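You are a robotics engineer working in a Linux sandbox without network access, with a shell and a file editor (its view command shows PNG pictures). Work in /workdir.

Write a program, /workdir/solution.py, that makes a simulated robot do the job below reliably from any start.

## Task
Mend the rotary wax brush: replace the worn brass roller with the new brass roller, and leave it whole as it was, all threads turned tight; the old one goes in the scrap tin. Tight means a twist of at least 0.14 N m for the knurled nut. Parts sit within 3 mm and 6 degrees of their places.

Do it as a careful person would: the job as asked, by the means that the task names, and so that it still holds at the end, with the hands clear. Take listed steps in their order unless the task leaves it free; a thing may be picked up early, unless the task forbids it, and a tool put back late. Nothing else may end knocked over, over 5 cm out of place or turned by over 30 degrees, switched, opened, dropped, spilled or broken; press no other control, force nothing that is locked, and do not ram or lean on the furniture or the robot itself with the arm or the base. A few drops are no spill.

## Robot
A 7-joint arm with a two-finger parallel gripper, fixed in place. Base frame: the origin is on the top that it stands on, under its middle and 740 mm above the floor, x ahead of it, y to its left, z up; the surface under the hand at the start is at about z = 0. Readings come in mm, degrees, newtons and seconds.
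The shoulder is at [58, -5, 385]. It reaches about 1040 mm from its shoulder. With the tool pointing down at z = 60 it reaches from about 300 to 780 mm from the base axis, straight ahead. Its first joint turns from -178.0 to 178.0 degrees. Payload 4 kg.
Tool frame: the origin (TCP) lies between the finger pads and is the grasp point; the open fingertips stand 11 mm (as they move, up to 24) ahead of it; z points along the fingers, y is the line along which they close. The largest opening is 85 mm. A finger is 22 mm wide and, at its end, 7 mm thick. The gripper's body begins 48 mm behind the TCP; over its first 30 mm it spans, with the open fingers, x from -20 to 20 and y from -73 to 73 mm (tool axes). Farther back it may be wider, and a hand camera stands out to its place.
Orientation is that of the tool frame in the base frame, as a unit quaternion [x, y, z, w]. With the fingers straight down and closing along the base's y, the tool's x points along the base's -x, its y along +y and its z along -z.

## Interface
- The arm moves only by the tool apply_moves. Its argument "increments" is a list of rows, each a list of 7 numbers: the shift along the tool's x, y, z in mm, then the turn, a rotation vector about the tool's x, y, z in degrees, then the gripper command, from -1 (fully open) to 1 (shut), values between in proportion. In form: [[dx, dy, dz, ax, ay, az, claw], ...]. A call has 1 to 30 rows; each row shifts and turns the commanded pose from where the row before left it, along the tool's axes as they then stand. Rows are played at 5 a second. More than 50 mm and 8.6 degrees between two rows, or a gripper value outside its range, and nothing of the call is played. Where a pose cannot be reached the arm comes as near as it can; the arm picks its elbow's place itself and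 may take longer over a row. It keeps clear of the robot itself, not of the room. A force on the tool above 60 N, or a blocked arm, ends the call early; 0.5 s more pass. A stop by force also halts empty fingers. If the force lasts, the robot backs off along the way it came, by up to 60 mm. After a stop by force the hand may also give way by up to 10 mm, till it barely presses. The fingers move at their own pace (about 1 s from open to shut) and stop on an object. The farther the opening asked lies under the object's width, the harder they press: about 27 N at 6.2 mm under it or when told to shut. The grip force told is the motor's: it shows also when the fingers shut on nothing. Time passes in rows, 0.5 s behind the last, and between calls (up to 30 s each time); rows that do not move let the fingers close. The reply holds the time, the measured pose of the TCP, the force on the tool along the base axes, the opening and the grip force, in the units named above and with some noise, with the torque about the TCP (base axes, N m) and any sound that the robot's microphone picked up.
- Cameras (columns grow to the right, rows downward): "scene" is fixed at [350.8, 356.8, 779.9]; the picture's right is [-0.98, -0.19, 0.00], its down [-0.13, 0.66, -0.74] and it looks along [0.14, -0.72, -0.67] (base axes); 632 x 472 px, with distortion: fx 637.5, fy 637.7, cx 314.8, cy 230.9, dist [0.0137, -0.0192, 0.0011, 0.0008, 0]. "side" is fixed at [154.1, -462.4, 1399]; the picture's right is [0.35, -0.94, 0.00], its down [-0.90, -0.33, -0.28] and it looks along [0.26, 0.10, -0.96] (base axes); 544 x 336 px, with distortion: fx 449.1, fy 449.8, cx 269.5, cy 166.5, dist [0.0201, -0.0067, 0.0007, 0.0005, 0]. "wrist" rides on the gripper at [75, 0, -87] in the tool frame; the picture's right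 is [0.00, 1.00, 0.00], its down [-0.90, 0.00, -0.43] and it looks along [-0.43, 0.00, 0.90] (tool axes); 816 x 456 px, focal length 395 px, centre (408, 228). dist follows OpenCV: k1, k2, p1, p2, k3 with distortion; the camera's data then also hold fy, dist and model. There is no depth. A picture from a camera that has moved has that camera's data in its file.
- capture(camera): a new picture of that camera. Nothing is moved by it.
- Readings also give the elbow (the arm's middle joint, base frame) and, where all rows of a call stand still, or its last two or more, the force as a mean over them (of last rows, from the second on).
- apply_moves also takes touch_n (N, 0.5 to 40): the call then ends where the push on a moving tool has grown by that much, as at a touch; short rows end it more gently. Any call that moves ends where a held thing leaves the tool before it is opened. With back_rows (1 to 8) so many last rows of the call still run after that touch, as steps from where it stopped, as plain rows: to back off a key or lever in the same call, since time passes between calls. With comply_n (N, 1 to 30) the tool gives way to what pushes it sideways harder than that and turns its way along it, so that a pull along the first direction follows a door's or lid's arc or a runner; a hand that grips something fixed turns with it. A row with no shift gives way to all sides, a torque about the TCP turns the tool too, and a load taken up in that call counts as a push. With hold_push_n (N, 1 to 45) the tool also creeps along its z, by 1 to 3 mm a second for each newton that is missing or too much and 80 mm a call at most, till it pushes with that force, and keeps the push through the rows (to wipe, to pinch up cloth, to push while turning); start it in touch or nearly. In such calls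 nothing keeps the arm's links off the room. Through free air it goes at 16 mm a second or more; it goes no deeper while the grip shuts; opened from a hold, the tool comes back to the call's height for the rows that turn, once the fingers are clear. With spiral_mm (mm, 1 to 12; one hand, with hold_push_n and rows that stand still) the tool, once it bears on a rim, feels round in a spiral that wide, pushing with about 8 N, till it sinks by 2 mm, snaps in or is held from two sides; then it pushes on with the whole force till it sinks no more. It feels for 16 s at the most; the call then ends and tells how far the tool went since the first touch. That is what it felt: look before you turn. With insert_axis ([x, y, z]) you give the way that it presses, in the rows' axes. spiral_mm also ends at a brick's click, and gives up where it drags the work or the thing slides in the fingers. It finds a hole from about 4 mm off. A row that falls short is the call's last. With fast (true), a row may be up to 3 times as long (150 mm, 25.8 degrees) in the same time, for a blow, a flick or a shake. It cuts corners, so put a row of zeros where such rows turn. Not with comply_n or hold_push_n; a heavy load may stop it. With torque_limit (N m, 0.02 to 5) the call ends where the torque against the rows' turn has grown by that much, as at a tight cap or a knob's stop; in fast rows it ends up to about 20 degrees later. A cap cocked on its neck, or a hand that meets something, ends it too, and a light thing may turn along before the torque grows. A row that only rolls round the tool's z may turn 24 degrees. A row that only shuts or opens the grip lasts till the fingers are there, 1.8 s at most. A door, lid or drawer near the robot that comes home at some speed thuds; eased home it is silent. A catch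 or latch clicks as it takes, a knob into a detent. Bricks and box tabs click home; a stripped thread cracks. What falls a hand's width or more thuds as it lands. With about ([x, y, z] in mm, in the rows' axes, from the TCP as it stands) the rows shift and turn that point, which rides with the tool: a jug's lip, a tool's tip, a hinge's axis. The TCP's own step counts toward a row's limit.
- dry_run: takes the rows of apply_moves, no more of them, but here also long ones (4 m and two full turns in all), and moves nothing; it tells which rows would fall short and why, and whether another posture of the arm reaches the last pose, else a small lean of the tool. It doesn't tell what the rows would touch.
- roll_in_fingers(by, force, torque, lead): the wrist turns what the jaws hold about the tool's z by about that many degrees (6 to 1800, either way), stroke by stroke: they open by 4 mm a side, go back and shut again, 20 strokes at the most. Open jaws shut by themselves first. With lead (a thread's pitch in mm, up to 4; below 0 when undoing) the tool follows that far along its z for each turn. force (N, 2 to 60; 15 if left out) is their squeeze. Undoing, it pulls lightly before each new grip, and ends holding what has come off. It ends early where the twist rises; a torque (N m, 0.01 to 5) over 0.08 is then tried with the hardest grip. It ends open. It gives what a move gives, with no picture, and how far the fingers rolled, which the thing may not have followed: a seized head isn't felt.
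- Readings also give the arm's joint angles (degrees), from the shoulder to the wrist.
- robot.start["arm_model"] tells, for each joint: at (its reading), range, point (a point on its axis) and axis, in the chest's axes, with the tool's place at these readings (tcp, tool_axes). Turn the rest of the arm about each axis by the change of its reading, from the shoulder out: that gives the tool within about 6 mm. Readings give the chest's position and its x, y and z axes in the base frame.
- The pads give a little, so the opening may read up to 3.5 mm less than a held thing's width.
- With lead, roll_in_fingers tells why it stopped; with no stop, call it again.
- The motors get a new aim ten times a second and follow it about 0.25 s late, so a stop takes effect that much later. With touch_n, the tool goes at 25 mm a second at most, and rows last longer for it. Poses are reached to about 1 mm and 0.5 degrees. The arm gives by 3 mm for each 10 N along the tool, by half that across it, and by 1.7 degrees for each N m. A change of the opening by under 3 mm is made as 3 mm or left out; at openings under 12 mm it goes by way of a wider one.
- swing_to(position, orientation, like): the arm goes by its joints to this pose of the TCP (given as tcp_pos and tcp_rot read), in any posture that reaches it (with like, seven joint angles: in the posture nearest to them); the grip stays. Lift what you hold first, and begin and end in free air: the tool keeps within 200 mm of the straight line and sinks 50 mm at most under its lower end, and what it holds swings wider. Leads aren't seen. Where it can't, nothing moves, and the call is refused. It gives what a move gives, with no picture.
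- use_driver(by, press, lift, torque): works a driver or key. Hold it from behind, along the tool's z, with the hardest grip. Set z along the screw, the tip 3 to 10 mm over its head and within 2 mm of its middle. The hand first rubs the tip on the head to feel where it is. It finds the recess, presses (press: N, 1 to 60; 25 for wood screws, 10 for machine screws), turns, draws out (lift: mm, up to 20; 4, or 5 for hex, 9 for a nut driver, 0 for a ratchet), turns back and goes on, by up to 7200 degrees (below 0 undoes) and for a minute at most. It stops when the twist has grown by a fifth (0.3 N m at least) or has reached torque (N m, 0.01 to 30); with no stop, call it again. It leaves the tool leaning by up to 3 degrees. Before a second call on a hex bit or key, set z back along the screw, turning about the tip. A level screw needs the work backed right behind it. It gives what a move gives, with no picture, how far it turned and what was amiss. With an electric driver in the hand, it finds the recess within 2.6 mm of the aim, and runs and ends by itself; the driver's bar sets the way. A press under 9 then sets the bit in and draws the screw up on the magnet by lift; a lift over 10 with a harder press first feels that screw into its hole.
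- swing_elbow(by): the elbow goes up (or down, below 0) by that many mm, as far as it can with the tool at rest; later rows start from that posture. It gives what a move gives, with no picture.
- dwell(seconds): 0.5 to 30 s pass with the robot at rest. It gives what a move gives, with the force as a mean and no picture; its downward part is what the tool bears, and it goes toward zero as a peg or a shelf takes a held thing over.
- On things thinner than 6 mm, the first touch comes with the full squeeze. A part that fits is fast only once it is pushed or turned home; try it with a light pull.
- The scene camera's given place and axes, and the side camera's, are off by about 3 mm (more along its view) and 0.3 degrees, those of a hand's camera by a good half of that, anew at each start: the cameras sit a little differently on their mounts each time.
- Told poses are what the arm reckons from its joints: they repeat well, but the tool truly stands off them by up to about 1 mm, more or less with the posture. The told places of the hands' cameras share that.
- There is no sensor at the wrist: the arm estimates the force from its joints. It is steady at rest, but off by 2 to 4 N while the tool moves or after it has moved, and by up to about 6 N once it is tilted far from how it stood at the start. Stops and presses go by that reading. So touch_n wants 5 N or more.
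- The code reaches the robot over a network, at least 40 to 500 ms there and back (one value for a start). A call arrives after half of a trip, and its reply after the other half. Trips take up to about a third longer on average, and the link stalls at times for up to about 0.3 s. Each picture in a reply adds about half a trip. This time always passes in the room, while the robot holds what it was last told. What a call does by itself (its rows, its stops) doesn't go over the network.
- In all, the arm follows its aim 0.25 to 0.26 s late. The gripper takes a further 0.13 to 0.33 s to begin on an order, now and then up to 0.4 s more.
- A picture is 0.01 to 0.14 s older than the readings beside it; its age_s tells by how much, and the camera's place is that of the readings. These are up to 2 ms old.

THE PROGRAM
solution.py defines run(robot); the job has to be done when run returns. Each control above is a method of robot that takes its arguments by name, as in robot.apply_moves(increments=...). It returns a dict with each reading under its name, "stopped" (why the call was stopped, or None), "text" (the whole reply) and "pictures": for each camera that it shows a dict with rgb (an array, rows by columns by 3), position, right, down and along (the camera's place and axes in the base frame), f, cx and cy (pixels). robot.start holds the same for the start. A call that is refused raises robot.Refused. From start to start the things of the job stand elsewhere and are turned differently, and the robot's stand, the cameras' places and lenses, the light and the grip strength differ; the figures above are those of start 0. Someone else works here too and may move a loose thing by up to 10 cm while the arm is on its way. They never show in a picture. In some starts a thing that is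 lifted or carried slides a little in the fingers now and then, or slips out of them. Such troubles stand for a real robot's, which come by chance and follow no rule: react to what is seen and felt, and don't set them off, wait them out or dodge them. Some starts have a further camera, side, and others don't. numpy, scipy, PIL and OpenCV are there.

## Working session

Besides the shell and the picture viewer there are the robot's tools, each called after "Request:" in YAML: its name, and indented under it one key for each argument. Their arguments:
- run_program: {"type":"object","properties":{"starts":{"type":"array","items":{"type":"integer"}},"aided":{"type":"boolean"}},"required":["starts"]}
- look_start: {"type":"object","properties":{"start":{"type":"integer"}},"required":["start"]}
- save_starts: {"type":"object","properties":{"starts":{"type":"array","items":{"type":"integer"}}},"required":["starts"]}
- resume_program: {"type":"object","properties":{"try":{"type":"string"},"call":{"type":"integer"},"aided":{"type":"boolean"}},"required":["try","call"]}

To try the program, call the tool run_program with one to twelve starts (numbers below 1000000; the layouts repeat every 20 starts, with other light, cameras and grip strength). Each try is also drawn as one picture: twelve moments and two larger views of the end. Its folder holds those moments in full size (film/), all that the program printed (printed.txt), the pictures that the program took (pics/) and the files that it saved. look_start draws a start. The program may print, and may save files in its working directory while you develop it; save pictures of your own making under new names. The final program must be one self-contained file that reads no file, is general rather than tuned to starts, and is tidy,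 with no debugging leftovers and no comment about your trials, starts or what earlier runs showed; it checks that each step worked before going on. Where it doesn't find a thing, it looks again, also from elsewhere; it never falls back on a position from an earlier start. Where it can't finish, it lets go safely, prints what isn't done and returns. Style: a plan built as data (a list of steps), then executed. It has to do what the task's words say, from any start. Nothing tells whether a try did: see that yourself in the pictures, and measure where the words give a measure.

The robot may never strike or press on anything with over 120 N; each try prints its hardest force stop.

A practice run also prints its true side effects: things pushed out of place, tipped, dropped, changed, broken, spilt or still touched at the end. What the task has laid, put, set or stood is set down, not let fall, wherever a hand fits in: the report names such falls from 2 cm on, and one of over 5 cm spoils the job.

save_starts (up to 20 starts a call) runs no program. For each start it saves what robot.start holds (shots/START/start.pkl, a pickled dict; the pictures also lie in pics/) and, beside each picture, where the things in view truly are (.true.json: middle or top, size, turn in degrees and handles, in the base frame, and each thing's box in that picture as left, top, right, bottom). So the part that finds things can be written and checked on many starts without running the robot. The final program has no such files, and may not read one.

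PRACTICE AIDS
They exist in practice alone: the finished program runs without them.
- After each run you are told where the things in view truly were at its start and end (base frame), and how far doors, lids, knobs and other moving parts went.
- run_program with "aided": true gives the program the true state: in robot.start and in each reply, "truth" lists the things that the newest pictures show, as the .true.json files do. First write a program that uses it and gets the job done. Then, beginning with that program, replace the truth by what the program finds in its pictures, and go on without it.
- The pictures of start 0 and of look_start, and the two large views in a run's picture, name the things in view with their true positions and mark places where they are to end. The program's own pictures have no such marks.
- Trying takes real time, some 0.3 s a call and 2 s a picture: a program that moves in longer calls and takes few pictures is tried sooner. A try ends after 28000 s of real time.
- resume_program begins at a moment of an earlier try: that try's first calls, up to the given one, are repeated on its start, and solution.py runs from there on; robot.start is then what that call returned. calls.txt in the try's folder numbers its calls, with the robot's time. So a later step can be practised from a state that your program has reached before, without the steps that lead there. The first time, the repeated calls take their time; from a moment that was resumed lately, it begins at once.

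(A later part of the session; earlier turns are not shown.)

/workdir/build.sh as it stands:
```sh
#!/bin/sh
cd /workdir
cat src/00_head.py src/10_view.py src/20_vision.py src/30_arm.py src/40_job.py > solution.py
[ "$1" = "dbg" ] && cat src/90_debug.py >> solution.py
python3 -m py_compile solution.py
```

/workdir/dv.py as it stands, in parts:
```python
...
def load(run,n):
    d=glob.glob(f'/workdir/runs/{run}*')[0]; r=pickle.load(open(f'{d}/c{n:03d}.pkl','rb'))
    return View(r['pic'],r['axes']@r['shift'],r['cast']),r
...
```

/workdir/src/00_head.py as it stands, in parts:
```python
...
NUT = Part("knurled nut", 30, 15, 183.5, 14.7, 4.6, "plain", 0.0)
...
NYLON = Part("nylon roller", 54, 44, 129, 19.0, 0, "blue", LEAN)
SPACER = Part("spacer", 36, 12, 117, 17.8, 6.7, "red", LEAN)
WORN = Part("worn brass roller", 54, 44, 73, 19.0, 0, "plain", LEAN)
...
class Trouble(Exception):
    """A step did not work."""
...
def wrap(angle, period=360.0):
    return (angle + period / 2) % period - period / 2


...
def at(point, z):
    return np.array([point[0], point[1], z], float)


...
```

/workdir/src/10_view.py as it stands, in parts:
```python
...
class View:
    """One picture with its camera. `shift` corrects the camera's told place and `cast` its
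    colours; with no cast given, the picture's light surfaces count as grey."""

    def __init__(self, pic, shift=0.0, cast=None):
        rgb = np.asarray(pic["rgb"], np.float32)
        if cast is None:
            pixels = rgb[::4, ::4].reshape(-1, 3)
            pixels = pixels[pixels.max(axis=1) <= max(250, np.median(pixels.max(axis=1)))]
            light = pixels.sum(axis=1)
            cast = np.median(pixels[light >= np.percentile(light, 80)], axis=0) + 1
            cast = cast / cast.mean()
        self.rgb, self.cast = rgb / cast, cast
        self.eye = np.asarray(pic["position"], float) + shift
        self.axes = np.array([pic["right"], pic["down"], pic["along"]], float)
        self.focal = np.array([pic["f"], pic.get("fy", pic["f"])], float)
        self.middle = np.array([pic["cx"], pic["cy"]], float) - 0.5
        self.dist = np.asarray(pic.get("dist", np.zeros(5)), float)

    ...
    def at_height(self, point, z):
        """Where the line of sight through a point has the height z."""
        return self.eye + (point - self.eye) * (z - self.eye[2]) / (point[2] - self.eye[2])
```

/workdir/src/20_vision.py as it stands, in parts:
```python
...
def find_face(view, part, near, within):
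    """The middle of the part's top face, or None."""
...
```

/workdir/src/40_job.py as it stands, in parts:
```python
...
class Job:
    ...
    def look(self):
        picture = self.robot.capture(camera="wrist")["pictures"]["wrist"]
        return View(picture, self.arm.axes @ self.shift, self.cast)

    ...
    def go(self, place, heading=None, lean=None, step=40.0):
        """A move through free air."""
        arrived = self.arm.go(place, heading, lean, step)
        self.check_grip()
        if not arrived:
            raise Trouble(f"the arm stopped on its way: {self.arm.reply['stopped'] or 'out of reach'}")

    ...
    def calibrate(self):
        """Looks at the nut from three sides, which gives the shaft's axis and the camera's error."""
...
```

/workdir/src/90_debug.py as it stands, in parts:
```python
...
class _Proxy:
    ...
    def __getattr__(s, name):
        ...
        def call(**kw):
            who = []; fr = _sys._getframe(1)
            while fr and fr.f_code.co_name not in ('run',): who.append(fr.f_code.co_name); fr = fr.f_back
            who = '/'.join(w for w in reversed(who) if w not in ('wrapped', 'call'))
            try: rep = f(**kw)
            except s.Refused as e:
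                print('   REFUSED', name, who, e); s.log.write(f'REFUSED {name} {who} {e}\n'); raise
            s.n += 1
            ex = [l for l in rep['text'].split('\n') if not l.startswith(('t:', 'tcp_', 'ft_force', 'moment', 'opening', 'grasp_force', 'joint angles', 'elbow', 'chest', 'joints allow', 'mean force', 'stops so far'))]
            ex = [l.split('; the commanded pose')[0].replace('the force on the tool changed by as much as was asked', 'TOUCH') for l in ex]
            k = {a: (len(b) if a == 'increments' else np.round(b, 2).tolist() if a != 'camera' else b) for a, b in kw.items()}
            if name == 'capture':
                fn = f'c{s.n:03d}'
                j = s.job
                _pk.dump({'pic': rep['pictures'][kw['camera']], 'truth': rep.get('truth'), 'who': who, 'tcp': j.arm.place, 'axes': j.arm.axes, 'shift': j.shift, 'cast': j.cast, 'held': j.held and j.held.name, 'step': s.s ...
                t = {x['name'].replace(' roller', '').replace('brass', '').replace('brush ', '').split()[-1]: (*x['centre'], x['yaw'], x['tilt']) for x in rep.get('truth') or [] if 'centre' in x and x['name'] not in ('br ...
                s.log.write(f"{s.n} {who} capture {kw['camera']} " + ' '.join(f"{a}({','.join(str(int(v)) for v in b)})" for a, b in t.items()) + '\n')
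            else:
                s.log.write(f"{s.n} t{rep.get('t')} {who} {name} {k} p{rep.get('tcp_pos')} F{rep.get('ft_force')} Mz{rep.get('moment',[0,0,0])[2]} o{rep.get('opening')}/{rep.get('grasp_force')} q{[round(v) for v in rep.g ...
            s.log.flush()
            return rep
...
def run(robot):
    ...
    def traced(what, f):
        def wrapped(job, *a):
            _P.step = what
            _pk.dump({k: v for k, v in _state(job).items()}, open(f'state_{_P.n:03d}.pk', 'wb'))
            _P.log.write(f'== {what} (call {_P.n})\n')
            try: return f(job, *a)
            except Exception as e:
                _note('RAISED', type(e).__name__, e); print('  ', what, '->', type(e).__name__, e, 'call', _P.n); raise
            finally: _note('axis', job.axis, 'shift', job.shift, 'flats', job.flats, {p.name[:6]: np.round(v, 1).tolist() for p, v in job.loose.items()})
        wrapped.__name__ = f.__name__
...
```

```bash
cd /workdir && cat src/40_job.py; cat dv.py pv.py mont.py truth.py; ls runs
```

```text
# ---------------------------------------------------------------- the job

HEADINGS = np.arange(-180.0, 180.0, 10.0)
HIGH = SHAFT_TOP + 64.0      # TCP height at which a held roller passes over the brush
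LOOK = 100.0                 # TCP height at which the open hand passes over loose parts


def grip_offset(part, heading):
    """From the middle of a part's underside to the TCP that grips it. Rollers are taken near
    their top, flat parts with the lowest corner of the fingers just clear of what they lie on."""
    if part.bore == 0:
        return at(0 * level(heading), part.height - 4.0)
    tip, s, c = fingertip(part.width), np.sin(np.radians(part.lean)), np.cos(np.radians(part.lean))
    return at(-level(heading) * (tip * s - 11 * c) * (part.lean > 0), 2.2 + tip * c + 11 * s)


class Job:
    """The steps of the job, and what is known of the scene."""

    def __init__(self, robot):
        self.robot, self.arm = robot, Arm(robot)
        self.shift, self.cast = np.zeros(3), None    # the wrist camera's error, in tool axes, and its tint
        self.axis = self.along = self.tin = self.flats = None
        self.loose = {}          # part -> middle of its underside, for parts that lie about
        self.seats = {}          # seat height -> where a part there was seen on the shaft
        self.held = None
        self.offset = None       # from the held part's underside to the TCP, in tool axes

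    # ---- seeing and planning

    def look(self):
        picture = self.robot.capture(camera="wrist")["pictures"]["wrist"]
        return View(picture, self.arm.axes @ self.shift, self.cast)

    def obstacles(self, without=None, brush=True):
        """The robot's stand, the slope of the leaflet behind the board, and all that is on the board."""
        behind = level(self.along + 90)
        boxes = [box((20, 43), 0, 112, 178, 105), box((-50, 165), 0, 0, 0, 900, 45)]
        boxes += [box(self.axis + behind * (front + 100), self.along, 340, 100, top)
                  for front, top in ((155, 70), (190, 140), (225, 210), (260, 270))]
        if brush:
            boxes += [box(self.axis, self.along, BLOCK_HALF, BLOCK_HALF, BLOCK_TOP),
                      box(self.axis, 0, 0, 0, 75, 40), box(self.axis, 0, 0, 0, SHAFT_TOP, 27)]
        if without != "tin":
            boxes.append(box(self.tin[0], self.tin[1], TIN[0] / 2, TIN[1] / 2, TIN_RIM))
        return boxes + [box(foot, 0, 0, 0, foot[2] + part.height, part.width / 2)
                        for part, foot in self.loose.items() if part != without]

    def rate(self, part, foot, boxes, headings=HEADINGS):
        """Rates the headings with which the hand could hold a part that stands at `foot`."""
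        axes = tool_axes(headings, part.lean)
        places = foot + np.array([grip_offset(part, h) for h in headings])
        spheres = hand_spheres(part.width + 16)
        centres = places[:, None] + spheres[:, :3] @ axes.transpose(0, 2, 1)
        gap = clearance(np.dstack([centres, np.tile(spheres[:, 3], (len(headings), 1))]), boxes)
        ease = np.minimum(self.arm.ease(places, axes), self.arm.ease(places * [1, 1, 0] + HIGH * UP, axes))
        return (np.minimum(gap, 22) + np.minimum(ease, 22) + 3 * np.minimum(gap - 4, 0)
                + 3 * np.minimum(ease - 6, 0) - 0.03 * np.abs(wrap(headings - self.arm.heading)))

    def best_heading(self, part, foot, boxes, headings=HEADINGS):
        return float(headings[self.rate(part, foot, boxes, headings).argmax()])

    def viewing_heading(self, place, lean):
        """An easy heading for a pose high over the board."""
        ease = self.arm.ease(np.tile(place, (len(HEADINGS), 1)), tool_axes(HEADINGS, lean))
        return float(HEADINGS[(np.minimum(ease, 30) - 0.03 * np.abs(wrap(HEADINGS - self.arm.heading))).argmax()])

    def free_spot(self, part, view):
        """A place on the board with room for the part and the hand, and a heading for it."""
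        boxes, choices = self.obstacles(part), []
        for u in np.arange(-240, 241, 20.0):
            for v in np.arange(-100, 101, 20.0):
                foot = at(self.axis + u * level(self.along) + v * level(self.along + 90), BOARD_TOP)
                gap = clearance(np.array([[*foot, part.width / 2]]), boxes)
                if gap < 22:
                    continue
                rgb, seen = view.around(foot, np.arange(0, 36, 5.0), np.arange(0, 6.2, 0.4))
                rating = self.rate(part, foot, boxes)
                score = rating.max() + 0.3 * min(gap, 55) - 0.03 * np.hypot(u, v) - 0.1 * max(abs(v) - 70, 0)
                choices.append((score + 12 * np.mean(greenness(rgb) * seen) ** 4, foot, HEADINGS[rating.argmax()]))
        if not choices:
            raise Trouble(f"there is no room on the board for the {part.name}")
        return max(choices, key=lambda choice: choice[0])[1:]

    def update_loose(self, view):
        for part, foot in self.loose.items():
            face = find_face(view, part, foot + part.height * UP, 130)
            if face is not None:
                self.loose[part] = at(view.at_height(face, foot[2] + part.height), foot[2])

    # ---- moving

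    def holds(self):
        return abs(self.arm.opening - self.held.width) < 4.5 and self.arm.reply["grasp_force"] > 3

    def check_grip(self):
        if self.held and not self.holds():
            raise Lost(f"the {self.held.name} has left the fingers")

    def go(self, place, heading=None, lean=None, step=40.0):
        """A move through free air."""
        arrived = self.arm.go(place, heading, lean, step)
        self.check_grip()
        if not arrived:
            raise Trouble(f"the arm stopped on its way: {self.arm.reply['stopped'] or 'out of reach'}")

    def travel(self, place, heading, lean):
        """Up, over the brush and down again."""
        height = max(HIGH, place[2])
        if self.arm.aim[2] < HIGH - 1:
            self.go(at(self.arm.aim, HIGH))
        if abs(self.arm.reply["joint angles"][2]) > 45:
            self.arm.adopt(self.robot.swing_elbow(by=300))
        self.go(at(place, height), heading, lean)
        if place[2] < height:
            self.go(place)

    def feel(self, place, step=4.0, push=7.0):
        """A slow move that ends at a touch. Says whether it got to the place."""
        heading, lean = self.arm.heading, self.arm.lean
        arrived = self.arm.go(place, heading, lean, step, touch_n=push)
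        self.check_grip()
        return arrived

    def grip(self, part, foot):
        """Goes down over a part that stands at `foot`, and shuts the fingers on it."""
        offset = grip_offset(part, self.arm.heading)
        self.go(at(foot + offset, self.arm.aim[2]))
        self.arm.trim()
        if not self.feel(foot + offset, 5.0) and self.arm.place[2] > foot[2] + offset[2] + 2:
            self.go(self.arm.aim + 25 * UP, step=10)
            raise Trouble(f"the fingers met something above the {part.name}")
        self.arm.trim()
        self.arm.fingers(part.width - 9)
        self.held, self.offset = part, (self.arm.place - foot) @ self.arm.axes
        self.check_grip()

    def let_go(self):
        part, self.held = self.held, None
        self.arm.fingers(part.width + 16)

    def held_foot(self):
        """Where the held part's underside should be."""
        return self.arm.place - self.arm.axes @ self.offset

    def see_held(self):
        """Measures where the part sits in the fingers. Gives the picture and its top face."""
        part, view = self.held, self.look()
        expected = self.held_foot() + part.height * UP
        face = find_face(view, part, expected, 14)
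        if face is None:
            raise Trouble(f"the {part.name} does not sit level in the fingers")
        if abs(face[2] - expected[2]) < 1.5:
            face = view.at_height(face, expected[2])
        self.offset = (self.arm.place - face + part.height * UP) @ self.arm.axes
        return view, face

    def move_held(self, foot, heading):
        """The TCP's place when the held part stands at `foot`."""
        return foot + tool_axes(heading, self.held.lean) @ self.offset

    def set_down(self, foot, heading):
        """Lowers the held part until it stands at `foot`, and lets go."""
        part, place = self.held, self.move_held(foot, heading)
        self.travel(place + 58 * UP, heading, part.lean)
        self.feel(place + 6 * UP, 5.0)
        self.feel(place - 3 * UP, 1.5, 6.0)
        if self.arm.place[2] > place[2] + 9:
            self.go(at(place, HIGH))
            raise Trouble(f"the {part.name} met something on its way down")
        self.let_go()
        self.loose[part] = foot
        self.go(at(place, LOOK), step=20)

    # ---- the steps

    def survey(self):
        """Finds the board, and on it the brush, the tin and the new roller."""
        self.arm.fingers(85)
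        fixed = [View(p) for name, p in self.robot.start["pictures"].items() if name != "wrist"]
        board = find_board(fixed)
        if board is None:
            raise Trouble("the work board was not found")
        middle, along = board
        place = at(middle, 400)
        heading = min((along + 90, along - 90), key=lambda h: -self.arm.ease(place, tool_axes(h, 15.0)))
        self.arm.swing(place, heading, 15.0)
        view = self.look()
        self.cast = view.cast
        nut = find_face(view, NUT, at(middle, NUT.seat + NUT.height), 70)
        if nut is None:
            raise Trouble("the brush was not found")
        self.axis = at(view.at_height(nut, NUT.seat + NUT.height), 0)
        self.tin = find_tin(view, self.axis, 300)
        if self.tin is None:
            raise Trouble("the scrap tin was not found")
        self.along = along if (self.axis - self.tin[0]) @ level(along) > 0 else along + 180
        roller = find_face(view, NEW, at(self.axis + 150 * level(self.along), BOARD_TOP + NEW.height), 220)
        if roller is None:
            raise Trouble("the new roller was not found")
        self.loose[NEW] = at(view.at_height(roller, BOARD_TOP + NEW.height), BOARD_TOP)

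    def calibrate(self):
        """Looks at the nut from three sides, which gives the shaft's axis and the camera's error."""
        top, outward = NUT.seat + NUT.height, np.degrees(np.arctan2(self.axis[1], self.axis[0]))
        side = np.sign(wrap(self.arm.heading - outward)) or 1.0
        left, right = [], []
        for turn in (100, -100, 0):
            self.go(at(self.axis, top + 42), outward + side * turn, 0.0)
            face = find_face(self.look(), NUT, at(self.axis, top), 15)
            if face is None:
                raise Trouble("the nut was not seen from all sides")
            left.append(np.hstack([np.eye(3)[:, :2], -self.arm.axes]))
            right.append(face - top * UP)
        solution = np.linalg.lstsq(np.vstack(left), np.concatenate(right), rcond=None)[0]
        if np.abs(np.vstack(left) @ solution - np.concatenate(right)).max() > 1.5:
            raise Trouble("the views of the nut disagree")
        self.axis, self.shift = at(solution, 0), self.shift + solution[2:]

    def unscrew(self, part):
        self.arm.fingers(part.width + 16)
        self.go(at(self.axis, part.seat) + grip_offset(part, 0), lean=0.0, step=8)
        for _ in range(6):
            self.go(at(self.axis, self.arm.aim[2]), lean=0.0)
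            self.arm.trim()
            reply = self.arm.roll(by=-1800, force=30, torque=0.8, lead=-PITCH)
            if reply["grasp_force"] > 3:
                break
        else:
            raise Trouble(f"the {part.name} does not come off")
        self.held, self.offset = part, grip_offset(part, 0) @ self.arm.axes
        self.go(at(self.arm.aim, HIGH), step=10)

    def lift_off(self, part):
        """Takes the topmost part off the shaft."""
        foot = at(self.axis, part.seat)
        heading = self.best_heading(part, foot, self.obstacles(brush=False))
        self.arm.fingers(part.width + 16)
        self.travel(at(foot + grip_offset(part, heading), HIGH), heading, part.lean)
        self.go(at(self.arm.aim, max(foot[2] + grip_offset(part, heading)[2] + 30, 190)))
        view, top = self.look(), foot + part.height * UP
        face, share = fit_face(view, part, top)
        if share > 0.4 and apart(face, top) < 3 and part != WORN:
            top = view.at_height(face, top[2])
        if part == NYLON:
            self.flats = hexagon_turn(view, top)[0]
        self.seats[part.seat] = at(top, part.seat)
        self.grip(part, at(top, part.seat))
        if not self.feel(self.move_held(at(top, SHAFT_TOP + 6), heading), 5.0, 25.0):
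            raise Trouble(f"the {part.name} sticks on the shaft")

    def park(self, part):
        self.go(at(self.arm.aim, HIGH + 50))
        view, _ = self.see_held()
        self.update_loose(view)
        self.set_down(*self.free_spot(part, view))

    def scrap(self, part):
        self.go(at(self.arm.aim, HIGH + 50))
        self.tin = find_tin(self.look(), self.tin[0], 120) or self.tin
        foot = at(self.tin[0], TIN_FLOOR)
        self.set_down(foot, self.best_heading(part, foot, self.obstacles("tin")))

    def fetch(self, part):
        """Picks a part up from the board."""
        foot = self.loose[part]
        heading = self.best_heading(part, foot, self.obstacles(part))
        self.arm.fingers(part.width + 16)
        self.travel(at(foot + grip_offset(part, heading), LOOK), heading, part.lean)
        view = self.look()
        face = find_face(view, part, foot + part.height * UP, 110)
        if face is None:
            raise Trouble(f"the {part.name} is not where it was")
        self.loose[part] = at(view.at_height(face, foot[2] + part.height), foot[2])
        if apart(self.loose[part], foot) > 10:
            return self.fetch(part)
        self.grip(part, self.loose[part])
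        del self.loose[part]
        self.go(self.arm.aim + 15 * UP, step=8)

    def fit(self, part):
        """Slides the held part down the shaft onto its seat."""
        foot, headings = at(self.axis, part.seat), HEADINGS
        view, face = self.see_held()
        if part.bore == 0:
            headings = self.arm.heading + self.flats - hexagon_turn(view, face)[0] + np.arange(0, 360, 60.0)
        heading = self.best_heading(part, foot, self.obstacles(brush=False), headings)
        self.travel(self.move_held(at(foot, SHAFT_TOP + 10), heading), heading, part.lean)
        view, face = self.see_held()
        if part.bore == 0:
            heading += wrap(self.flats - hexagon_turn(view, face)[0], 60)
        self.go(self.move_held(at(foot, SHAFT_TOP + 4), heading), heading)
        self.arm.trim()
        seated = self.move_held(foot, heading)
        if self.feel(seated + 6 * UP, 3.0, 9.0):
            self.feel(seated - 3 * UP, 1.5, 7.0)
        if self.arm.place[2] > seated[2] + 2.5:
            raise Trouble(f"the {part.name} does not go down the shaft")
        self.let_go()
        self.go(at(self.arm.aim, 225), step=15)
        self.look()

    def screw_on(self, part):
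        outward = np.degrees(np.arctan2(self.axis[1], self.axis[0]))
        self.travel(self.move_held(at(self.axis, SHAFT_TOP + 10), outward), outward, 0.0)
        self.see_held()
        self.go(self.move_held(at(self.axis, SHAFT_TOP + 3), outward))
        self.arm.trim()
        self.feel(self.move_held(at(self.axis, part.seat), outward), 1.5, 6.0)
        self.look()
        self.held = None
        for _ in range(6):
            reply = self.arm.roll(by=1800, force=20, torque=TWIST, lead=PITCH)
            self.look()
            if reply["stopped"]:
                break
            self.go(at(self.axis, self.arm.aim[2]), lean=0.0)

    def withdraw(self):
        self.go(at(self.arm.aim, HIGH + 60), step=15)
        self.look()


PLAN = [
    ("find the brush, the tin and the new roller", Job.survey),
    ("measure the brush's axis", Job.calibrate),
    ("unscrew the nut", Job.unscrew, NUT),
    ("set the nut aside", Job.park, NUT),
    ("lift the collar off", Job.lift_off, COLLAR),
    ("set the collar aside", Job.park, COLLAR),
    ("lift the nylon roller off", Job.lift_off, NYLON),
    ("set the nylon roller aside", Job.park, NYLON),
    ("lift the spacer off", Job.lift_off, SPACER),
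    ("set the spacer aside", Job.park, SPACER),
    ("lift the worn roller off", Job.lift_off, WORN),
    ("put the worn roller in the tin", Job.scrap, WORN),
    ("pick up the new roller", Job.fetch, NEW),
    ("fit the new roller", Job.fit, NEW),
    ("pick up the spacer", Job.fetch, SPACER),
    ("fit the spacer", Job.fit, SPACER),
    ("pick up the nylon roller", Job.fetch, NYLON),
    ("fit the nylon roller", Job.fit, NYLON),
    ("pick up the collar", Job.fetch, COLLAR),
    ("fit the collar", Job.fit, COLLAR),
    ("pick up the nut", Job.fetch, NUT),
    ("screw the nut tight", Job.screw_on, NUT),
    ("take the hand away", Job.withdraw),
]


def run(robot):
    job = Job(robot)
    for index, (what, step, *parts) in enumerate(PLAN):
        try:
            step(job, *parts)
        except Trouble as trouble:
            print(f"Stopped: {trouble}. Not done: " + "; ".join(step[0] for step in PLAN[index:]) + ".")
            return
    print("The brush is mended.")
import pickle,glob,sys
exec(''.join(open(f'/workdir/src/{f}.py').read() for f in ['00_head','10_view','20_vision','30_arm','40_job']))
from mont import mont
def load(run,n):
    d=glob.glob(f'/workdir/runs/{run}*')[0]; r=pickle.load(open(f'{d}/c{n:03d}.pkl','rb'))
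    return View(r['pic'],r['axes']@r['shift'],r['cast']),r
def overlay(V,part,c,half=24,step=.125):
    P,im,ok=V.from_above(c,half,c[2],step); im=(255*np.clip(im/255,0,1)**.6).astype(np.uint8)[::-1,:,::-1].copy(); m=im.shape[0]//2
    for r in (part.rim,part.bore):
        for a in np.arange(0,6.28,.2): cv2.circle(im,(int(round(m+r/step*np.cos(a))),int(round(m+r/step*np.sin(a)))),1,(0,0,255),-1)
    return im
import pickle,sys,glob
from mont import *
def pics(run,nums,cols=3,crop=None,scale=1):
    d=glob.glob(f'/workdir/runs/{run}*')[0]; ims=[]
    for n in nums:
        r=pickle.load(open(f'{d}/c{n:03d}.pkl','rb')); a=r['pic']['rgb'][:,:,::-1]
        if crop: a=a[crop[1]:crop[3],crop[0]:crop[2]]
        a=cv2.resize(a,None,fx=scale,fy=scale,interpolation=cv2.INTER_AREA if scale<1 else cv2.INTER_CUBIC)
        cv2.putText(a,f"{n} {r['who'][:40]}",(4,14),0,.45,(0,255,255),1); ims.append(a)
    mont(ims,cols)
import sys,cv2,numpy as np
def mont(files,cols=3,crop=None,scale=1,out='/workdir/m.png'):
    ims=[]
    for f in files:
        a=cv2.imread(f) if isinstance(f,str) else f
        if crop: a=a[crop[1]:crop[3],crop[0]:crop[2]]
        a=cv2.resize(a,None,fx=scale,fy=scale,interpolation=cv2.INTER_CUBIC)
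        if isinstance(f,str): cv2.putText(a,f.split('/')[-1][:-4],(4,16),0,.55,(0,255,255),1)
        ims.append(a)
    h=max(i.shape[0] for i in ims); w=max(i.shape[1] for i in ims)
    ims=[cv2.copyMakeBorder(i,0,h-i.shape[0],0,w-i.shape[1],0) for i in ims]
    while len(ims)%cols: ims.append(np.zeros_like(ims[0]))
    cv2.imwrite(out,np.vstack([np.hstack(ims[i:i+cols]) for i in range(0,len(ims),cols)]))
import json,glob,numpy as np
def truth(s):
    T={}
    for f in sorted(glob.glob(f'/workdir/shots/{s}/pics/*.true.json')):
        for x in json.load(open(f))['things']:
            if 'centre' in x: T[x['name']]=x
            else: T[x['name']+' top']=x
    return T
if __name__=='__main__':
  for s in range(20):
    T=truth(s); c=np.array(T['knurled nut']['centre'][:2]); a=np.radians(T['knurled nut']['yaw'])
    R=np.array([[np.cos(a),np.sin(a)],[-np.sin(a),np.cos(a)]])
    print(s,c,round(np.linalg.norm(c)),T['knurled nut']['yaw'],'base',np.round(R@-c),{k[:12]:(np.round(R@(np.array(v.get('centre',v.get('top'))[:2])-c)).tolist(),v['yaw']-T['knurled nut']['yaw']) for k,v in T.items() if np.linalg.norm(np.array(v.get('centre',v.get('top'))[:2])-c)>1})
002_start6
003_start6
004_start6
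005_start6
006_start6
```

```bash
cd /workdir && cat > c1.py <<'E'
import pickle,numpy as np
from scipy.spatial.transform import Rotation as R
np.set_printoptions(precision=3,suppress=True,linewidth=200)
for s in range(20):
    st=pickle.load(open(f'shots/{s}/start.pkl','rb')); p=st['pictures']['wrist']; A=R.from_quat(st['tcp_rot']).as_matrix()
    print(s,((np.array(p['position'])-st['tcp_pos'])@A).round(1),np.array(p['right'])@A,np.array(p['along'])@A,p['f'],p['cx'],p['cy'],p['rgb'].shape,[k for k in p if k not in('rgb','position','right','down','along','f','cx','cy')], list(st['pictures']))
print(st['text'])
print(st.keys())
E
python3 c1.py; cat runs/006_start6/log.txt | cut -c1-260
```

```text
0 [ 76.2  -0.7 -87.5] [-0.001  1.    -0.001] [-0.432  0.001  0.902] 395.3 408.0 228.0 (456, 816, 3) ['age_s'] ['scene', 'wrist', 'side']
1 [ 73.9   0.9 -88.3] [ 0.001  1.    -0.   ] [-0.43   0.001  0.903] 395.3 408.0 228.0 (456, 816, 3) ['age_s'] ['scene', 'wrist', 'side']
2 [ 75.6   1.6 -87.9] [-0.002  1.    -0.002] [-0.429  0.001  0.903] 395.3 408.0 228.0 (456, 816, 3) ['age_s'] ['scene', 'wrist', 'side']
3 [ 76.   -1.4 -87.8] [ 0.001  1.    -0.001] [-0.43   0.001  0.903] 395.3 408.0 228.0 (456, 816, 3) ['age_s'] ['scene', 'wrist', 'side']
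4 [ 76.   -1.1 -87.9] [0.    1.    0.001] [-0.431 -0.001  0.902] 395.3 408.0 228.0 (456, 816, 3) ['age_s'] ['scene', 'wrist', 'side']
5 [ 76.6   0.4 -87.9] [0.    1.    0.001] [-0.431 -0.001  0.902] 395.3 408.0 228.0 (456, 816, 3) ['age_s'] ['scene', 'wrist', 'side']
6 [ 75.5   1.9 -88. ] [-0.     1.     0.001] [-0.429 -0.001  0.903] 395.3 408.0 228.0 (456, 816, 3) ['age_s'] ['scene', 'wrist', 'side']
7 [ 76.3   1.1 -87.8] [-0.002  1.    -0.   ] [-0.43  -0.001  0.903] 395.3 408.0 228.0 (456, 816, 3) ['age_s'] ['scene', 'wrist', 'side']
8 [ 75.9   1.1 -88.3] [ 0.001  1.    -0.001] [-0.43   0.001  0.903] 395.3 408.0 228.0 (456, 816, 3) ['age_s'] ['scene', 'wrist', 'side']
9 [ 76.6  -0.5 -87.9] [ 0.001  1.    -0.   ] [-0.43   0.001  0.903] 395.3 408.0 228.0 (456, 816, 3) ['age_s'] ['scene', 'wrist', 'side']
10 [ 75.5  -1.3 -88. ] [-0.001  1.    -0.001] [-0.429  0.001  0.903] 395.3 408.0 228.0 (456, 816, 3) ['age_s'] ['scene', 'wrist', 'side']
11 [ 76.1   1.  -88.2] [0.002 1.    0.002] [-0.431 -0.001  0.902] 395.3 408.0 228.0 (456, 816, 3) ['age_s'] ['scene', 'wrist', 'side']
12 [ 76.6  -0.2 -87.6] [-0.001  1.    -0.   ] [-0.431  0.     0.902] 395.3 408.0 228.0 (456, 816, 3) ['age_s'] ['scene', 'wrist', 'side']
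13 [ 77.1   0.5 -87.8] [ 0.     1.    -0.001] [-0.432  0.001  0.902] 395.3 408.0 228.0 (456, 816, 3) ['age_s'] ['scene', 'wrist', 'side']
14 [ 73.8   0.2 -87.8] [ 0.001  1.    -0.001] [-0.431  0.001  0.902] 395.3 408.0 228.0 (456, 816, 3) ['age_s'] ['scene', 'wrist', 'side']
15 [ 76.5   0.5 -88. ] [-0.     1.    -0.001] [-0.43   0.001  0.903] 395.3 408.0 228.0 (456, 816, 3) ['age_s'] ['scene', 'wrist', 'side']
16 [ 73.2   0.7 -87.8] [ 0.002  1.    -0.   ] [-0.431  0.001  0.902] 395.3 408.0 228.0 (456, 816, 3) ['age_s'] ['scene', 'wrist', 'side']
17 [ 76.5   0.  -87.9] [-0.     1.    -0.001] [-0.431  0.001  0.903] 395.3 408.0 228.0 (456, 816, 3) ['age_s'] ['scene', 'wrist', 'side']
18 [ 73.7  -0.4 -87.7] [-0.003  1.     0.001] [-0.429 -0.002  0.903] 395.3 408.0 228.0 (456, 816, 3) ['age_s'] ['scene', 'wrist', 'side']
19 [ 75.5   0.9 -88. ] [-0.002  1.    -0.002] [-0.431  0.001  0.902] 395.3 408.0 228.0 (456, 816, 3) ['age_s'] ['scene', 'wrist', 'side']
t: 0.0
tcp_pos: [242.9, -390.2, 421.8]
tcp_rot: [-0.001, 1.0, 0.0, 0.0]
ft_force: [0.1, -0.3, 0.0]
moment: [0.03, 0.0, -0.02]
opening: 85.1
grasp_force: 0.0
joint angles: [-62.0, 16.8, 4.3, 83.6, -1.3, 79.7, -113.6]
elbow: [112.0, -110.1, 788.0]
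chest position: [0.2, 0.0, 384.7]
chest axes: [[1.0, 0.0004, 0.0], [-0.0004, 1.0, 0.0], [0.0, 0.0, 1.0]]
dict_keys(['stopped', 'text', 't', 'tcp_pos', 'tcp_rot', 'ft_force', 'moment', 'opening', 'grasp_force', 'joint angles', 'elbow', 'chest position', 'chest axes', 'pictures', 'arm_model'])
== find the brush, the tin and the new roller (call 0)
1 t1.3 survey/fingers apply_moves {'increments': 1} p[371.2, -307.5, 375.1] F[0.1, -0.1, -0.1] Mz-0.01 o85.3/0.0 q[-42, 19, 4, 89, -1, 72, -134] 
2 t14.6 survey/swing swing_to {'position': [372.0, -288.0, 400.0], 'like': [-53.46, 17.54, 0.0, 88.55, -15.26, 76.64, 102.37], 'orientation': [0.92, 0.38, 0.12, -0.05]} p[372.5, -287.6, 399.9] F[0.6, -0.2, 1.0] Mz-0.17 o85.3/0.1 q[-54, 18, 0, 88, -15, 77, 102]
3 t15.4 survey/swing/go apply_moves {'increments': 1} p[371.3, -288.7, 399.9] F[0.0, -0.1, 1.6] Mz-0.09 o85.3/0.0 q[-54, 17, 0, 89, -16, 76, 103] 
4 survey/look capture wrist new(310,-141,27,145,0) spacer(375,-290,123,135,0) nylon(375,-290,151,135,0) collar(375,-290,178,135,0) nut(375,-290,191,135,0) worn(375,-290,95,135,0) handle(375,-290,102,135,0) tin(516,-417,23,135,0)
   # find_face knurled nut near [372.0, -288.0, 198.5] -> [3.07, -0.87, 8.92]
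   # find_tin [514.15, -415.98, 40.0] 135.0
   # find_face new brass roller near [268.08, -183.92, 49.0] -> [39.65, 43.02, -3.59]
   # axis [374.15, -289.98, 0.0] shift [0.0, 0.0, 0.0] flats None {'new br': [308.5, -141.8, 5.0]}
== measure the brush's axis (call 4)
5 t18.1 calibrate/go/go apply_moves {'increments': 5} p[374.7, -290.4, 240.3] F[-0.7, -0.2, 0.8] Mz-0.02 o85.3/0.0 q[-44, 27, -1, 104, 0, 48, 105] 
6 calibrate/look capture wrist new(310,-141,27,145,0) spacer(375,-290,123,135,0) nylon(375,-290,151,135,0) collar(375,-290,178,135,0) nut(375,-290,191,135,0) worn(375,-290,95,135,0) handle(375,-290,102,135,0) tin(516,-417,23,135,0)
   # find_face knurled nut near [374.15, -289.98, 198.5] -> [1.48, 1.03, 2.15]
7 t24.4 calibrate/go/go apply_moves {'increments': 27} p[373.9, -290.1, 241.1] F[-0.4, 0.8, -0.2] Mz-0.09 o85.3/0.1 q[-8, 35, 52, 106, -33, 56, -64] 
8 calibrate/look capture wrist new(310,-141,27,145,0) spacer(375,-290,123,135,0) nylon(375,-290,151,135,0) collar(375,-290,178,135,0) nut(375,-290,191,135,0) worn(375,-290,95,135,0) handle(375,-290,102,135,0) tin(516,-417,23,135,0)
   # find_face knurled nut near [374.15, -289.98, 198.5] -> [1.11, 3.96, -0.3]
9 t28.1 calibrate/go/go apply_moves {'increments': 14} p[374.2, -290.5, 240.7] F[-0.8, 0.0, 0.9] Mz-0.13 o85.3/0.0 q[-25, 28, 26, 105, -16, 50, 20] 
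10 calibrate/look capture wrist new(310,-141,27,145,0) spacer(375,-290,123,135,0) nylon(375,-290,151,135,0) collar(375,-290,178,135,0) nut(375,-290,191,135,0) worn(375,-290,95,135,0) handle(375,-290,102,135,0) tin(516,-417,23,135,0)
```

```bash
cd /workdir && cat > c2.py <<'E'
import pickle,numpy as np,glob
from scipy.spatial.transform import Rotation as R
np.set_printoptions(precision=4,suppress=True,linewidth=200)
for f in sorted(glob.glob('runs/006*/c*.pkl')):
    r=pickle.load(open(f,'rb')); p=r['pic']; A=r['axes']
    print(f,p['position'],r['tcp'],p['right'],p['along'])
    print('   ',(np.array(p['position'])-r['tcp'])@A, np.array(p['right'])@A,np.array(p['along'])@A)
E
python3 c2.py; ls runs/005_start6 runs/004_start6 | head -60; cat runs/005_start6/pics/*wrist.json | head -40
```

```text
runs/006_start6/c004.pkl [ 405.9 -251.8  504.5] [ 371.3 -288.7  399.9] [ 0.7025 -0.7117  0.0035] [-0.1253 -0.1286 -0.9838]
    [ 75.9079  -1.6263 -87.9504] [-0.0054  1.     -0.0051] [-0.428   0.0023  0.9038]
runs/006_start6/c006.pkl [ 409.4 -222.3  328.9] [ 374.7 -290.4  240.3] [ 0.883  -0.4693  0.0004] [-0.2001 -0.3771 -0.9043]
    [ 76.424   -1.0358 -88.6   ] [-0.0037  1.     -0.0004] [-0.4269 -0.0013  0.9043]
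runs/006_start6/c008.pkl [ 317.8 -338.8  329. ] [ 373.9 -290.1  241.1] [-0.6667  0.7454  0.002 ] [ 0.3196  0.2884 -0.9026]
    [ 74.2713   1.6357 -87.9   ] [-0.0072  1.     -0.002 ] [-0.4305 -0.0012  0.9026]
runs/006_start6/c010.pkl [ 432.5 -335.   328.6] [ 374.2 -290.5  240.7] [-0.6157 -0.788  -0.0015] [-0.3372  0.2651 -0.9034]
    [ 73.3406  -0.5416 -87.9   ] [-0.0039  1.      0.0015] [-0.4289 -0.003   0.9034]
runs/004_start6:
calls.txt
collar_above.pkl
collar_above.png
collar_down.pkl
collar_down.png
collar_grip.pkl
collar_grip.png
collar_held.pkl
collar_held.png
collar_on.pkl
collar_on.png
collar_pre.pkl
collar_pre.png
collar_rel.pkl
collar_rel.png
film
film.png
nut_above.pkl
nut_above.png
nut_down.pkl
nut_down.png
nut_held.pkl
nut_held.png
nut_held2.pkl
nut_held2.png
nut_rel.pkl
nut_rel.png
nylon_above.pkl
nylon_above.png
nylon_down.pkl
nylon_down.png
nylon_grip.pkl
nylon_grip.png
nylon_l0.pkl
nylon_l0.png
nylon_l1.pkl
nylon_l1.png
nylon_l2.pkl
nylon_l2.png
nylon_l3.pkl
nylon_l3.png
nylon_l4.pkl
nylon_l4.png
nylon_l5.pkl
nylon_l5.png
nylon_on.pkl
nylon_on.png
nylon_pre.pkl
nylon_pre.png
nylon_rel.pkl
nylon_rel.png
pics
printed.txt
solution.py
spacer_on.pkl
spacer_on.png
spacer_on_s.pkl
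spacer_on_s.png
spacer_t.pkl
{"position": [373.5, -289.0, 335.8], "right": [-0.7049, 0.7093, -0.0024], "down": [0.6871, 0.6821, -0.2503], "along": [-0.1759, -0.178, -0.9682], "f": 395.3, "cx": 408.0, "cy": 228.0, "age_s": 0.05}
```

```bash
cd /workdir && python3 - <<'E'
import re
p='src/10_view.py'; s=open(p).read()
s=s.replace('''    """One picture with its camera. `shift` corrects the camera's told place and `cast` its
    colours; with no cast given, the picture's light surfaces count as grey."""

    def __init__(self, pic, shift=0.0, cast=None):''','''    """One picture with its camera. `cast` is the camera's tint; with none given, the
    picture's light surfaces count as grey."""

    def __init__(self, pic, cast=None):''')
s=s.replace('np.asarray(pic["position"], float) + shift','np.asarray(pic["position"], float)')
open(p,'w').write(s)
p='src/40_job.py'; s=open(p).read()
s=s.replace('''        self.shift, self.cast = np.zeros(3), None    # the wrist camera's error, in tool axes, and its tint
''','''        self.mount, self.cast = WRIST_CAMERA, None
''')
s=s.replace('''        picture = self.robot.capture(camera="wrist")["pictures"]["wrist"]
        return View(picture, self.arm.axes @ self.shift, self.cast)
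''','''        """A wrist picture. The camera's place is reckoned from the TCP's, which is more exact."""
        self.arm.reply = self.robot.capture(camera="wrist")
        view = View(self.arm.reply["pictures"]["wrist"], self.cast)
        view.eye = self.arm.place + self.mount @ view.axes
        return view
''')
a=s.index('    def calibrate'); b=s.index('    def unscrew')
s=s[:a]+'''    def calibrate(self):
        """Looks at the nut from three sides, which gives the shaft's axis and the camera's error."""
        top, outward = NUT.seat + NUT.height, np.degrees(np.arctan2(self.axis[1], self.axis[0]))
        side = np.sign(wrap(self.arm.heading - outward)) or 1.0
        left, right = [], []
        for height, turn in ((45, 100), (11, 100), (11, -80), (11, 0)):
            self.go(at(self.axis, top + height), outward + side * turn, 0.0)
            view = self.look()
            face = find_face(view, NUT, at(self.axis, top), 15)
            if face is None:
                raise Trouble("the nut was not seen from all sides")
            self.axis = at(view.at_height(face, top), 0)
            left.append(np.hstack([np.eye(2), -self.arm.axes[:2, :2]]))
            right.append(self.axis[:2])
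        left, right = np.vstack(left[1:]), np.concatenate(right[1:])
        solution = np.linalg.lstsq(left, right, rcond=None)[0]
        print("calib", solution, left @ solution - right)
        if np.abs(left @ solution - right).max() > 1.5:
            raise Trouble("the views of the nut disagree")
        self.axis, self.mount = at(solution, 0), self.mount + view.axes @ self.arm.axes[:, :2] @ solution[2:]

'''+s[b:]
s=s.replace('HEADINGS = np','''WRIST_CAMERA = np.array([0.0, -30.2, -110.8])      # from the TCP, in the camera's own axes
HEADINGS = np''',1)
open(p,'w').write(s)
p='src/00_head.py'; s=open(p).read()
s=s.replace('117, 17.8','117, 18.0'); open(p,'w').write(s)
p='src/90_debug.py'; s=open(p).read()
s=s.replace("'tcp': j.arm.place, 'axes': j.arm.axes, 'shift': j.shift,","'tcp': np.array(rep['tcp_pos']), 'axes': j.arm.axes, 'mount': j.mount,").replace("'shift', job.shift","'mount', job.mount")
open(p,'w').write(s)
p='dv.py'; s=open(p).read()
s=s.replace("    return View(r['pic'],r['axes']@r['shift'],r['cast']),r","    V=View(r['pic'],r['cast'])\n    if 'mount' in r and abs(V.focal[0]-395.3)<1: V.eye=r['tcp']+r['mount']@V.axes\n    return V,r")
open(p,'w').write(s)
E
./build.sh dbg
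```

```text
(no output)
```

Request:
run_program:
  starts: [6]
  aided: true

```text
start 6: the program crashed; ended at 16 s after 4 calls; force stops 0; side effects: none; picture: runs/007_start6/film.png
truly, at the start (base frame, mm): new brass roller middle [310.0, -141.0, 27.0], turned 145.0 degrees; brush spacer middle [375.0, -290.0, 123.0], turned 135.0 degrees; nylon roller middle [375.0, -290.0, 151.0], turned 135.0 degrees; clamp collar middle [375.0, -290.0, 178.0], turned 135.0 degrees; knurled nut middle [375.0, -290.0, 191.0], turned 135.0 degrees; worn brass roller middle [375.0, -290.0, 95.0], turned 135.0 degrees; scrap tin top [516.0, -417.0, 9.0], turned 135.0 degrees; brush handle middle [375.0, -290.0, 102.0], turned 135.0 degrees; brush work board middle [375.0, -290.0, 27.0], turned 135.0 degrees; scrap tin middle [516.0, -417.0, 23.0], turned 135.0 degrees; wax brush leaflet middle [258.0, -579.0, 133.0], turned 144.0 degrees
truly, at the end (base frame, mm): new brass roller middle [310.0, -141.0, 27.0], turned 145.0 degrees; brush spacer middle [375.0, -290.0, 123.0], turned 135.0 degrees; nylon roller middle [375.0, -290.0, 151.0], turned 135.0 degrees; clamp collar middle [375.0, -290.0, 178.0], turned 135.0 degrees; knurled nut middle [375.0, -290.0, 191.0], turned 135.0 degrees; worn brass roller middle [375.0, -290.0, 95.0], turned 135.0 degrees; scrap tin top [516.0, -417.0, 9.0], turned 135.0 degrees; brush handle middle [375.0, -290.0, 102.0], turned 135.0 degrees; brush work board middle [375.0, -290.0, 27.0], turned 135.0 degrees; scrap tin middle [516.0, -417.0, 23.0], turned 135.0 degrees; wax brush leaflet middle [258.0, -579.0, 133.0], turned 144.0 degrees
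   find the brush, the tin and the new roller -> KeyError 'tcp_pos' call 4
Traceback (most recent call last):
  File "solution.py", line 878, in run
    _run(_P)
    ~~~~^^^^
  File "solution.py", line 812, in run
    step(job, *parts)
    ~~~~^^^^^^^^^^^^^
  File "solution.py", line 871, in wrapped
    try: return f(job, *a)
                ~^^^^^^^^^
  File "solution.py", line 641, in survey
    view = self.look()
  File "solution.py", line 483, in look
    self.arm.reply = self.robot.capture(camera="wrist")
                     ~~~~~~~~~~~~~~~~~~^^^^^^^^^^^^^^^^
  File "solution.py", line 841, in call
    _pk.dump({'pic': rep['pictures'][kw['camera']], 'truth': rep.get('truth'), 'who': who, 'tcp': np.array(rep['tcp_pos']), 'axes': j.arm.axes, 'mount': j.mount, 'cast': j.cast, 'held': j.held and j.held.name, 'step': s.step}, open(fn + '.pkl', 'wb'))
                                                                                                           ~~~^^^^^^^^^^^
KeyError: 'tcp_pos'
```

```bash
cd /workdir && python3 - <<'E'
p='src/40_job.py'; s=open(p).read()
s=s.replace('''        self.mount, self.cast = WRIST_CAMERA, None
''','''        first = View(robot.start["pictures"]["wrist"])
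        self.told_error = first.eye - self.arm.place - WRIST_CAMERA @ first.axes
        self.mount, self.cast = np.zeros(3), None    # the wrist camera's error in its own axes, and its tint
''')
a=s.index('    def look'); b=s.index('    def obstacles')
s=s[:a]+'''    def look(self):
        view = View(self.robot.capture(camera="wrist")["pictures"]["wrist"], self.cast)
        view.eye += self.mount @ view.axes - self.told_error
        return view

'''+s[b:]
open(p,'w').write(s)
p='src/90_debug.py'; s=open(p).read()
s=s.replace("'tcp': np.array(rep['tcp_pos']),","'tcp': j.arm.place, 'told': j.told_error,")
open(p,'w').write(s)
p='dv.py'; s=open(p).read()
s=s.replace("V.eye=r['tcp']+r['mount']@V.axes","V.eye+=r['mount']@V.axes-r['told']")
open(p,'w').write(s)
E
./build.sh dbg
```

```text
(no output)
```

Request:
run_program:
  starts: [6]
  aided: true

```text
start 6: the program ran to its end; ended at 530 s after 226 calls; force stops 0; side effects: none; picture: runs/008_start6/film.png
truly, at the start (base frame, mm): new brass roller middle [310.0, -141.0, 27.0], turned 145.0 degrees; brush spacer middle [375.0, -290.0, 123.0], turned 135.0 degrees; nylon roller middle [375.0, -290.0, 151.0], turned 135.0 degrees; clamp collar middle [375.0, -290.0, 178.0], turned 135.0 degrees; knurled nut middle [375.0, -290.0, 191.0], turned 135.0 degrees; worn brass roller middle [375.0, -290.0, 95.0], turned 135.0 degrees; scrap tin top [516.0, -417.0, 9.0], turned 135.0 degrees; brush handle middle [375.0, -290.0, 102.0], turned 135.0 degrees; brush work board middle [375.0, -290.0, 27.0], turned 135.0 degrees; scrap tin middle [516.0, -417.0, 23.0], turned 135.0 degrees; wax brush leaflet middle [258.0, -579.0, 133.0], turned 144.0 degrees
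truly, at the end (base frame, mm): new brass roller middle [375.0, -290.0, 95.0], turned 76.0 degrees; nylon roller middle [375.0, -290.0, 151.0], turned 138.0 degrees; clamp collar middle [375.0, -290.0, 178.0], turned 117.0 degrees; knurled nut middle [495.0, -309.0, 13.0], turned -116.0 degrees; worn brass roller middle [508.0, -422.0, 31.0], turned 136.0 degrees; scrap tin top [516.0, -417.0, 9.0], turned 135.0 degrees; brush work board middle [375.0, -290.0, 27.0], turned 135.0 degrees; brush handle middle [375.0, -290.0, 102.0], turned 135.0 degrees; scrap tin middle [516.0, -417.0, 23.0], turned 135.0 degrees; wax brush leaflet middle [258.0, -579.0, 133.0], turned 144.0 degrees
calib [ 375.28972925 -289.83496222    1.13508918   -1.383179  ] [-0.13264552  0.13444023  0.16021962  0.15808078 -0.0275741  -0.292521  ]
   pick up the nut -> Lost the knurled nut has left the fingers call 226
Stopped: the knurled nut has left the fingers. Not done: pick up the nut; screw the nut tight; take the hand away.
```

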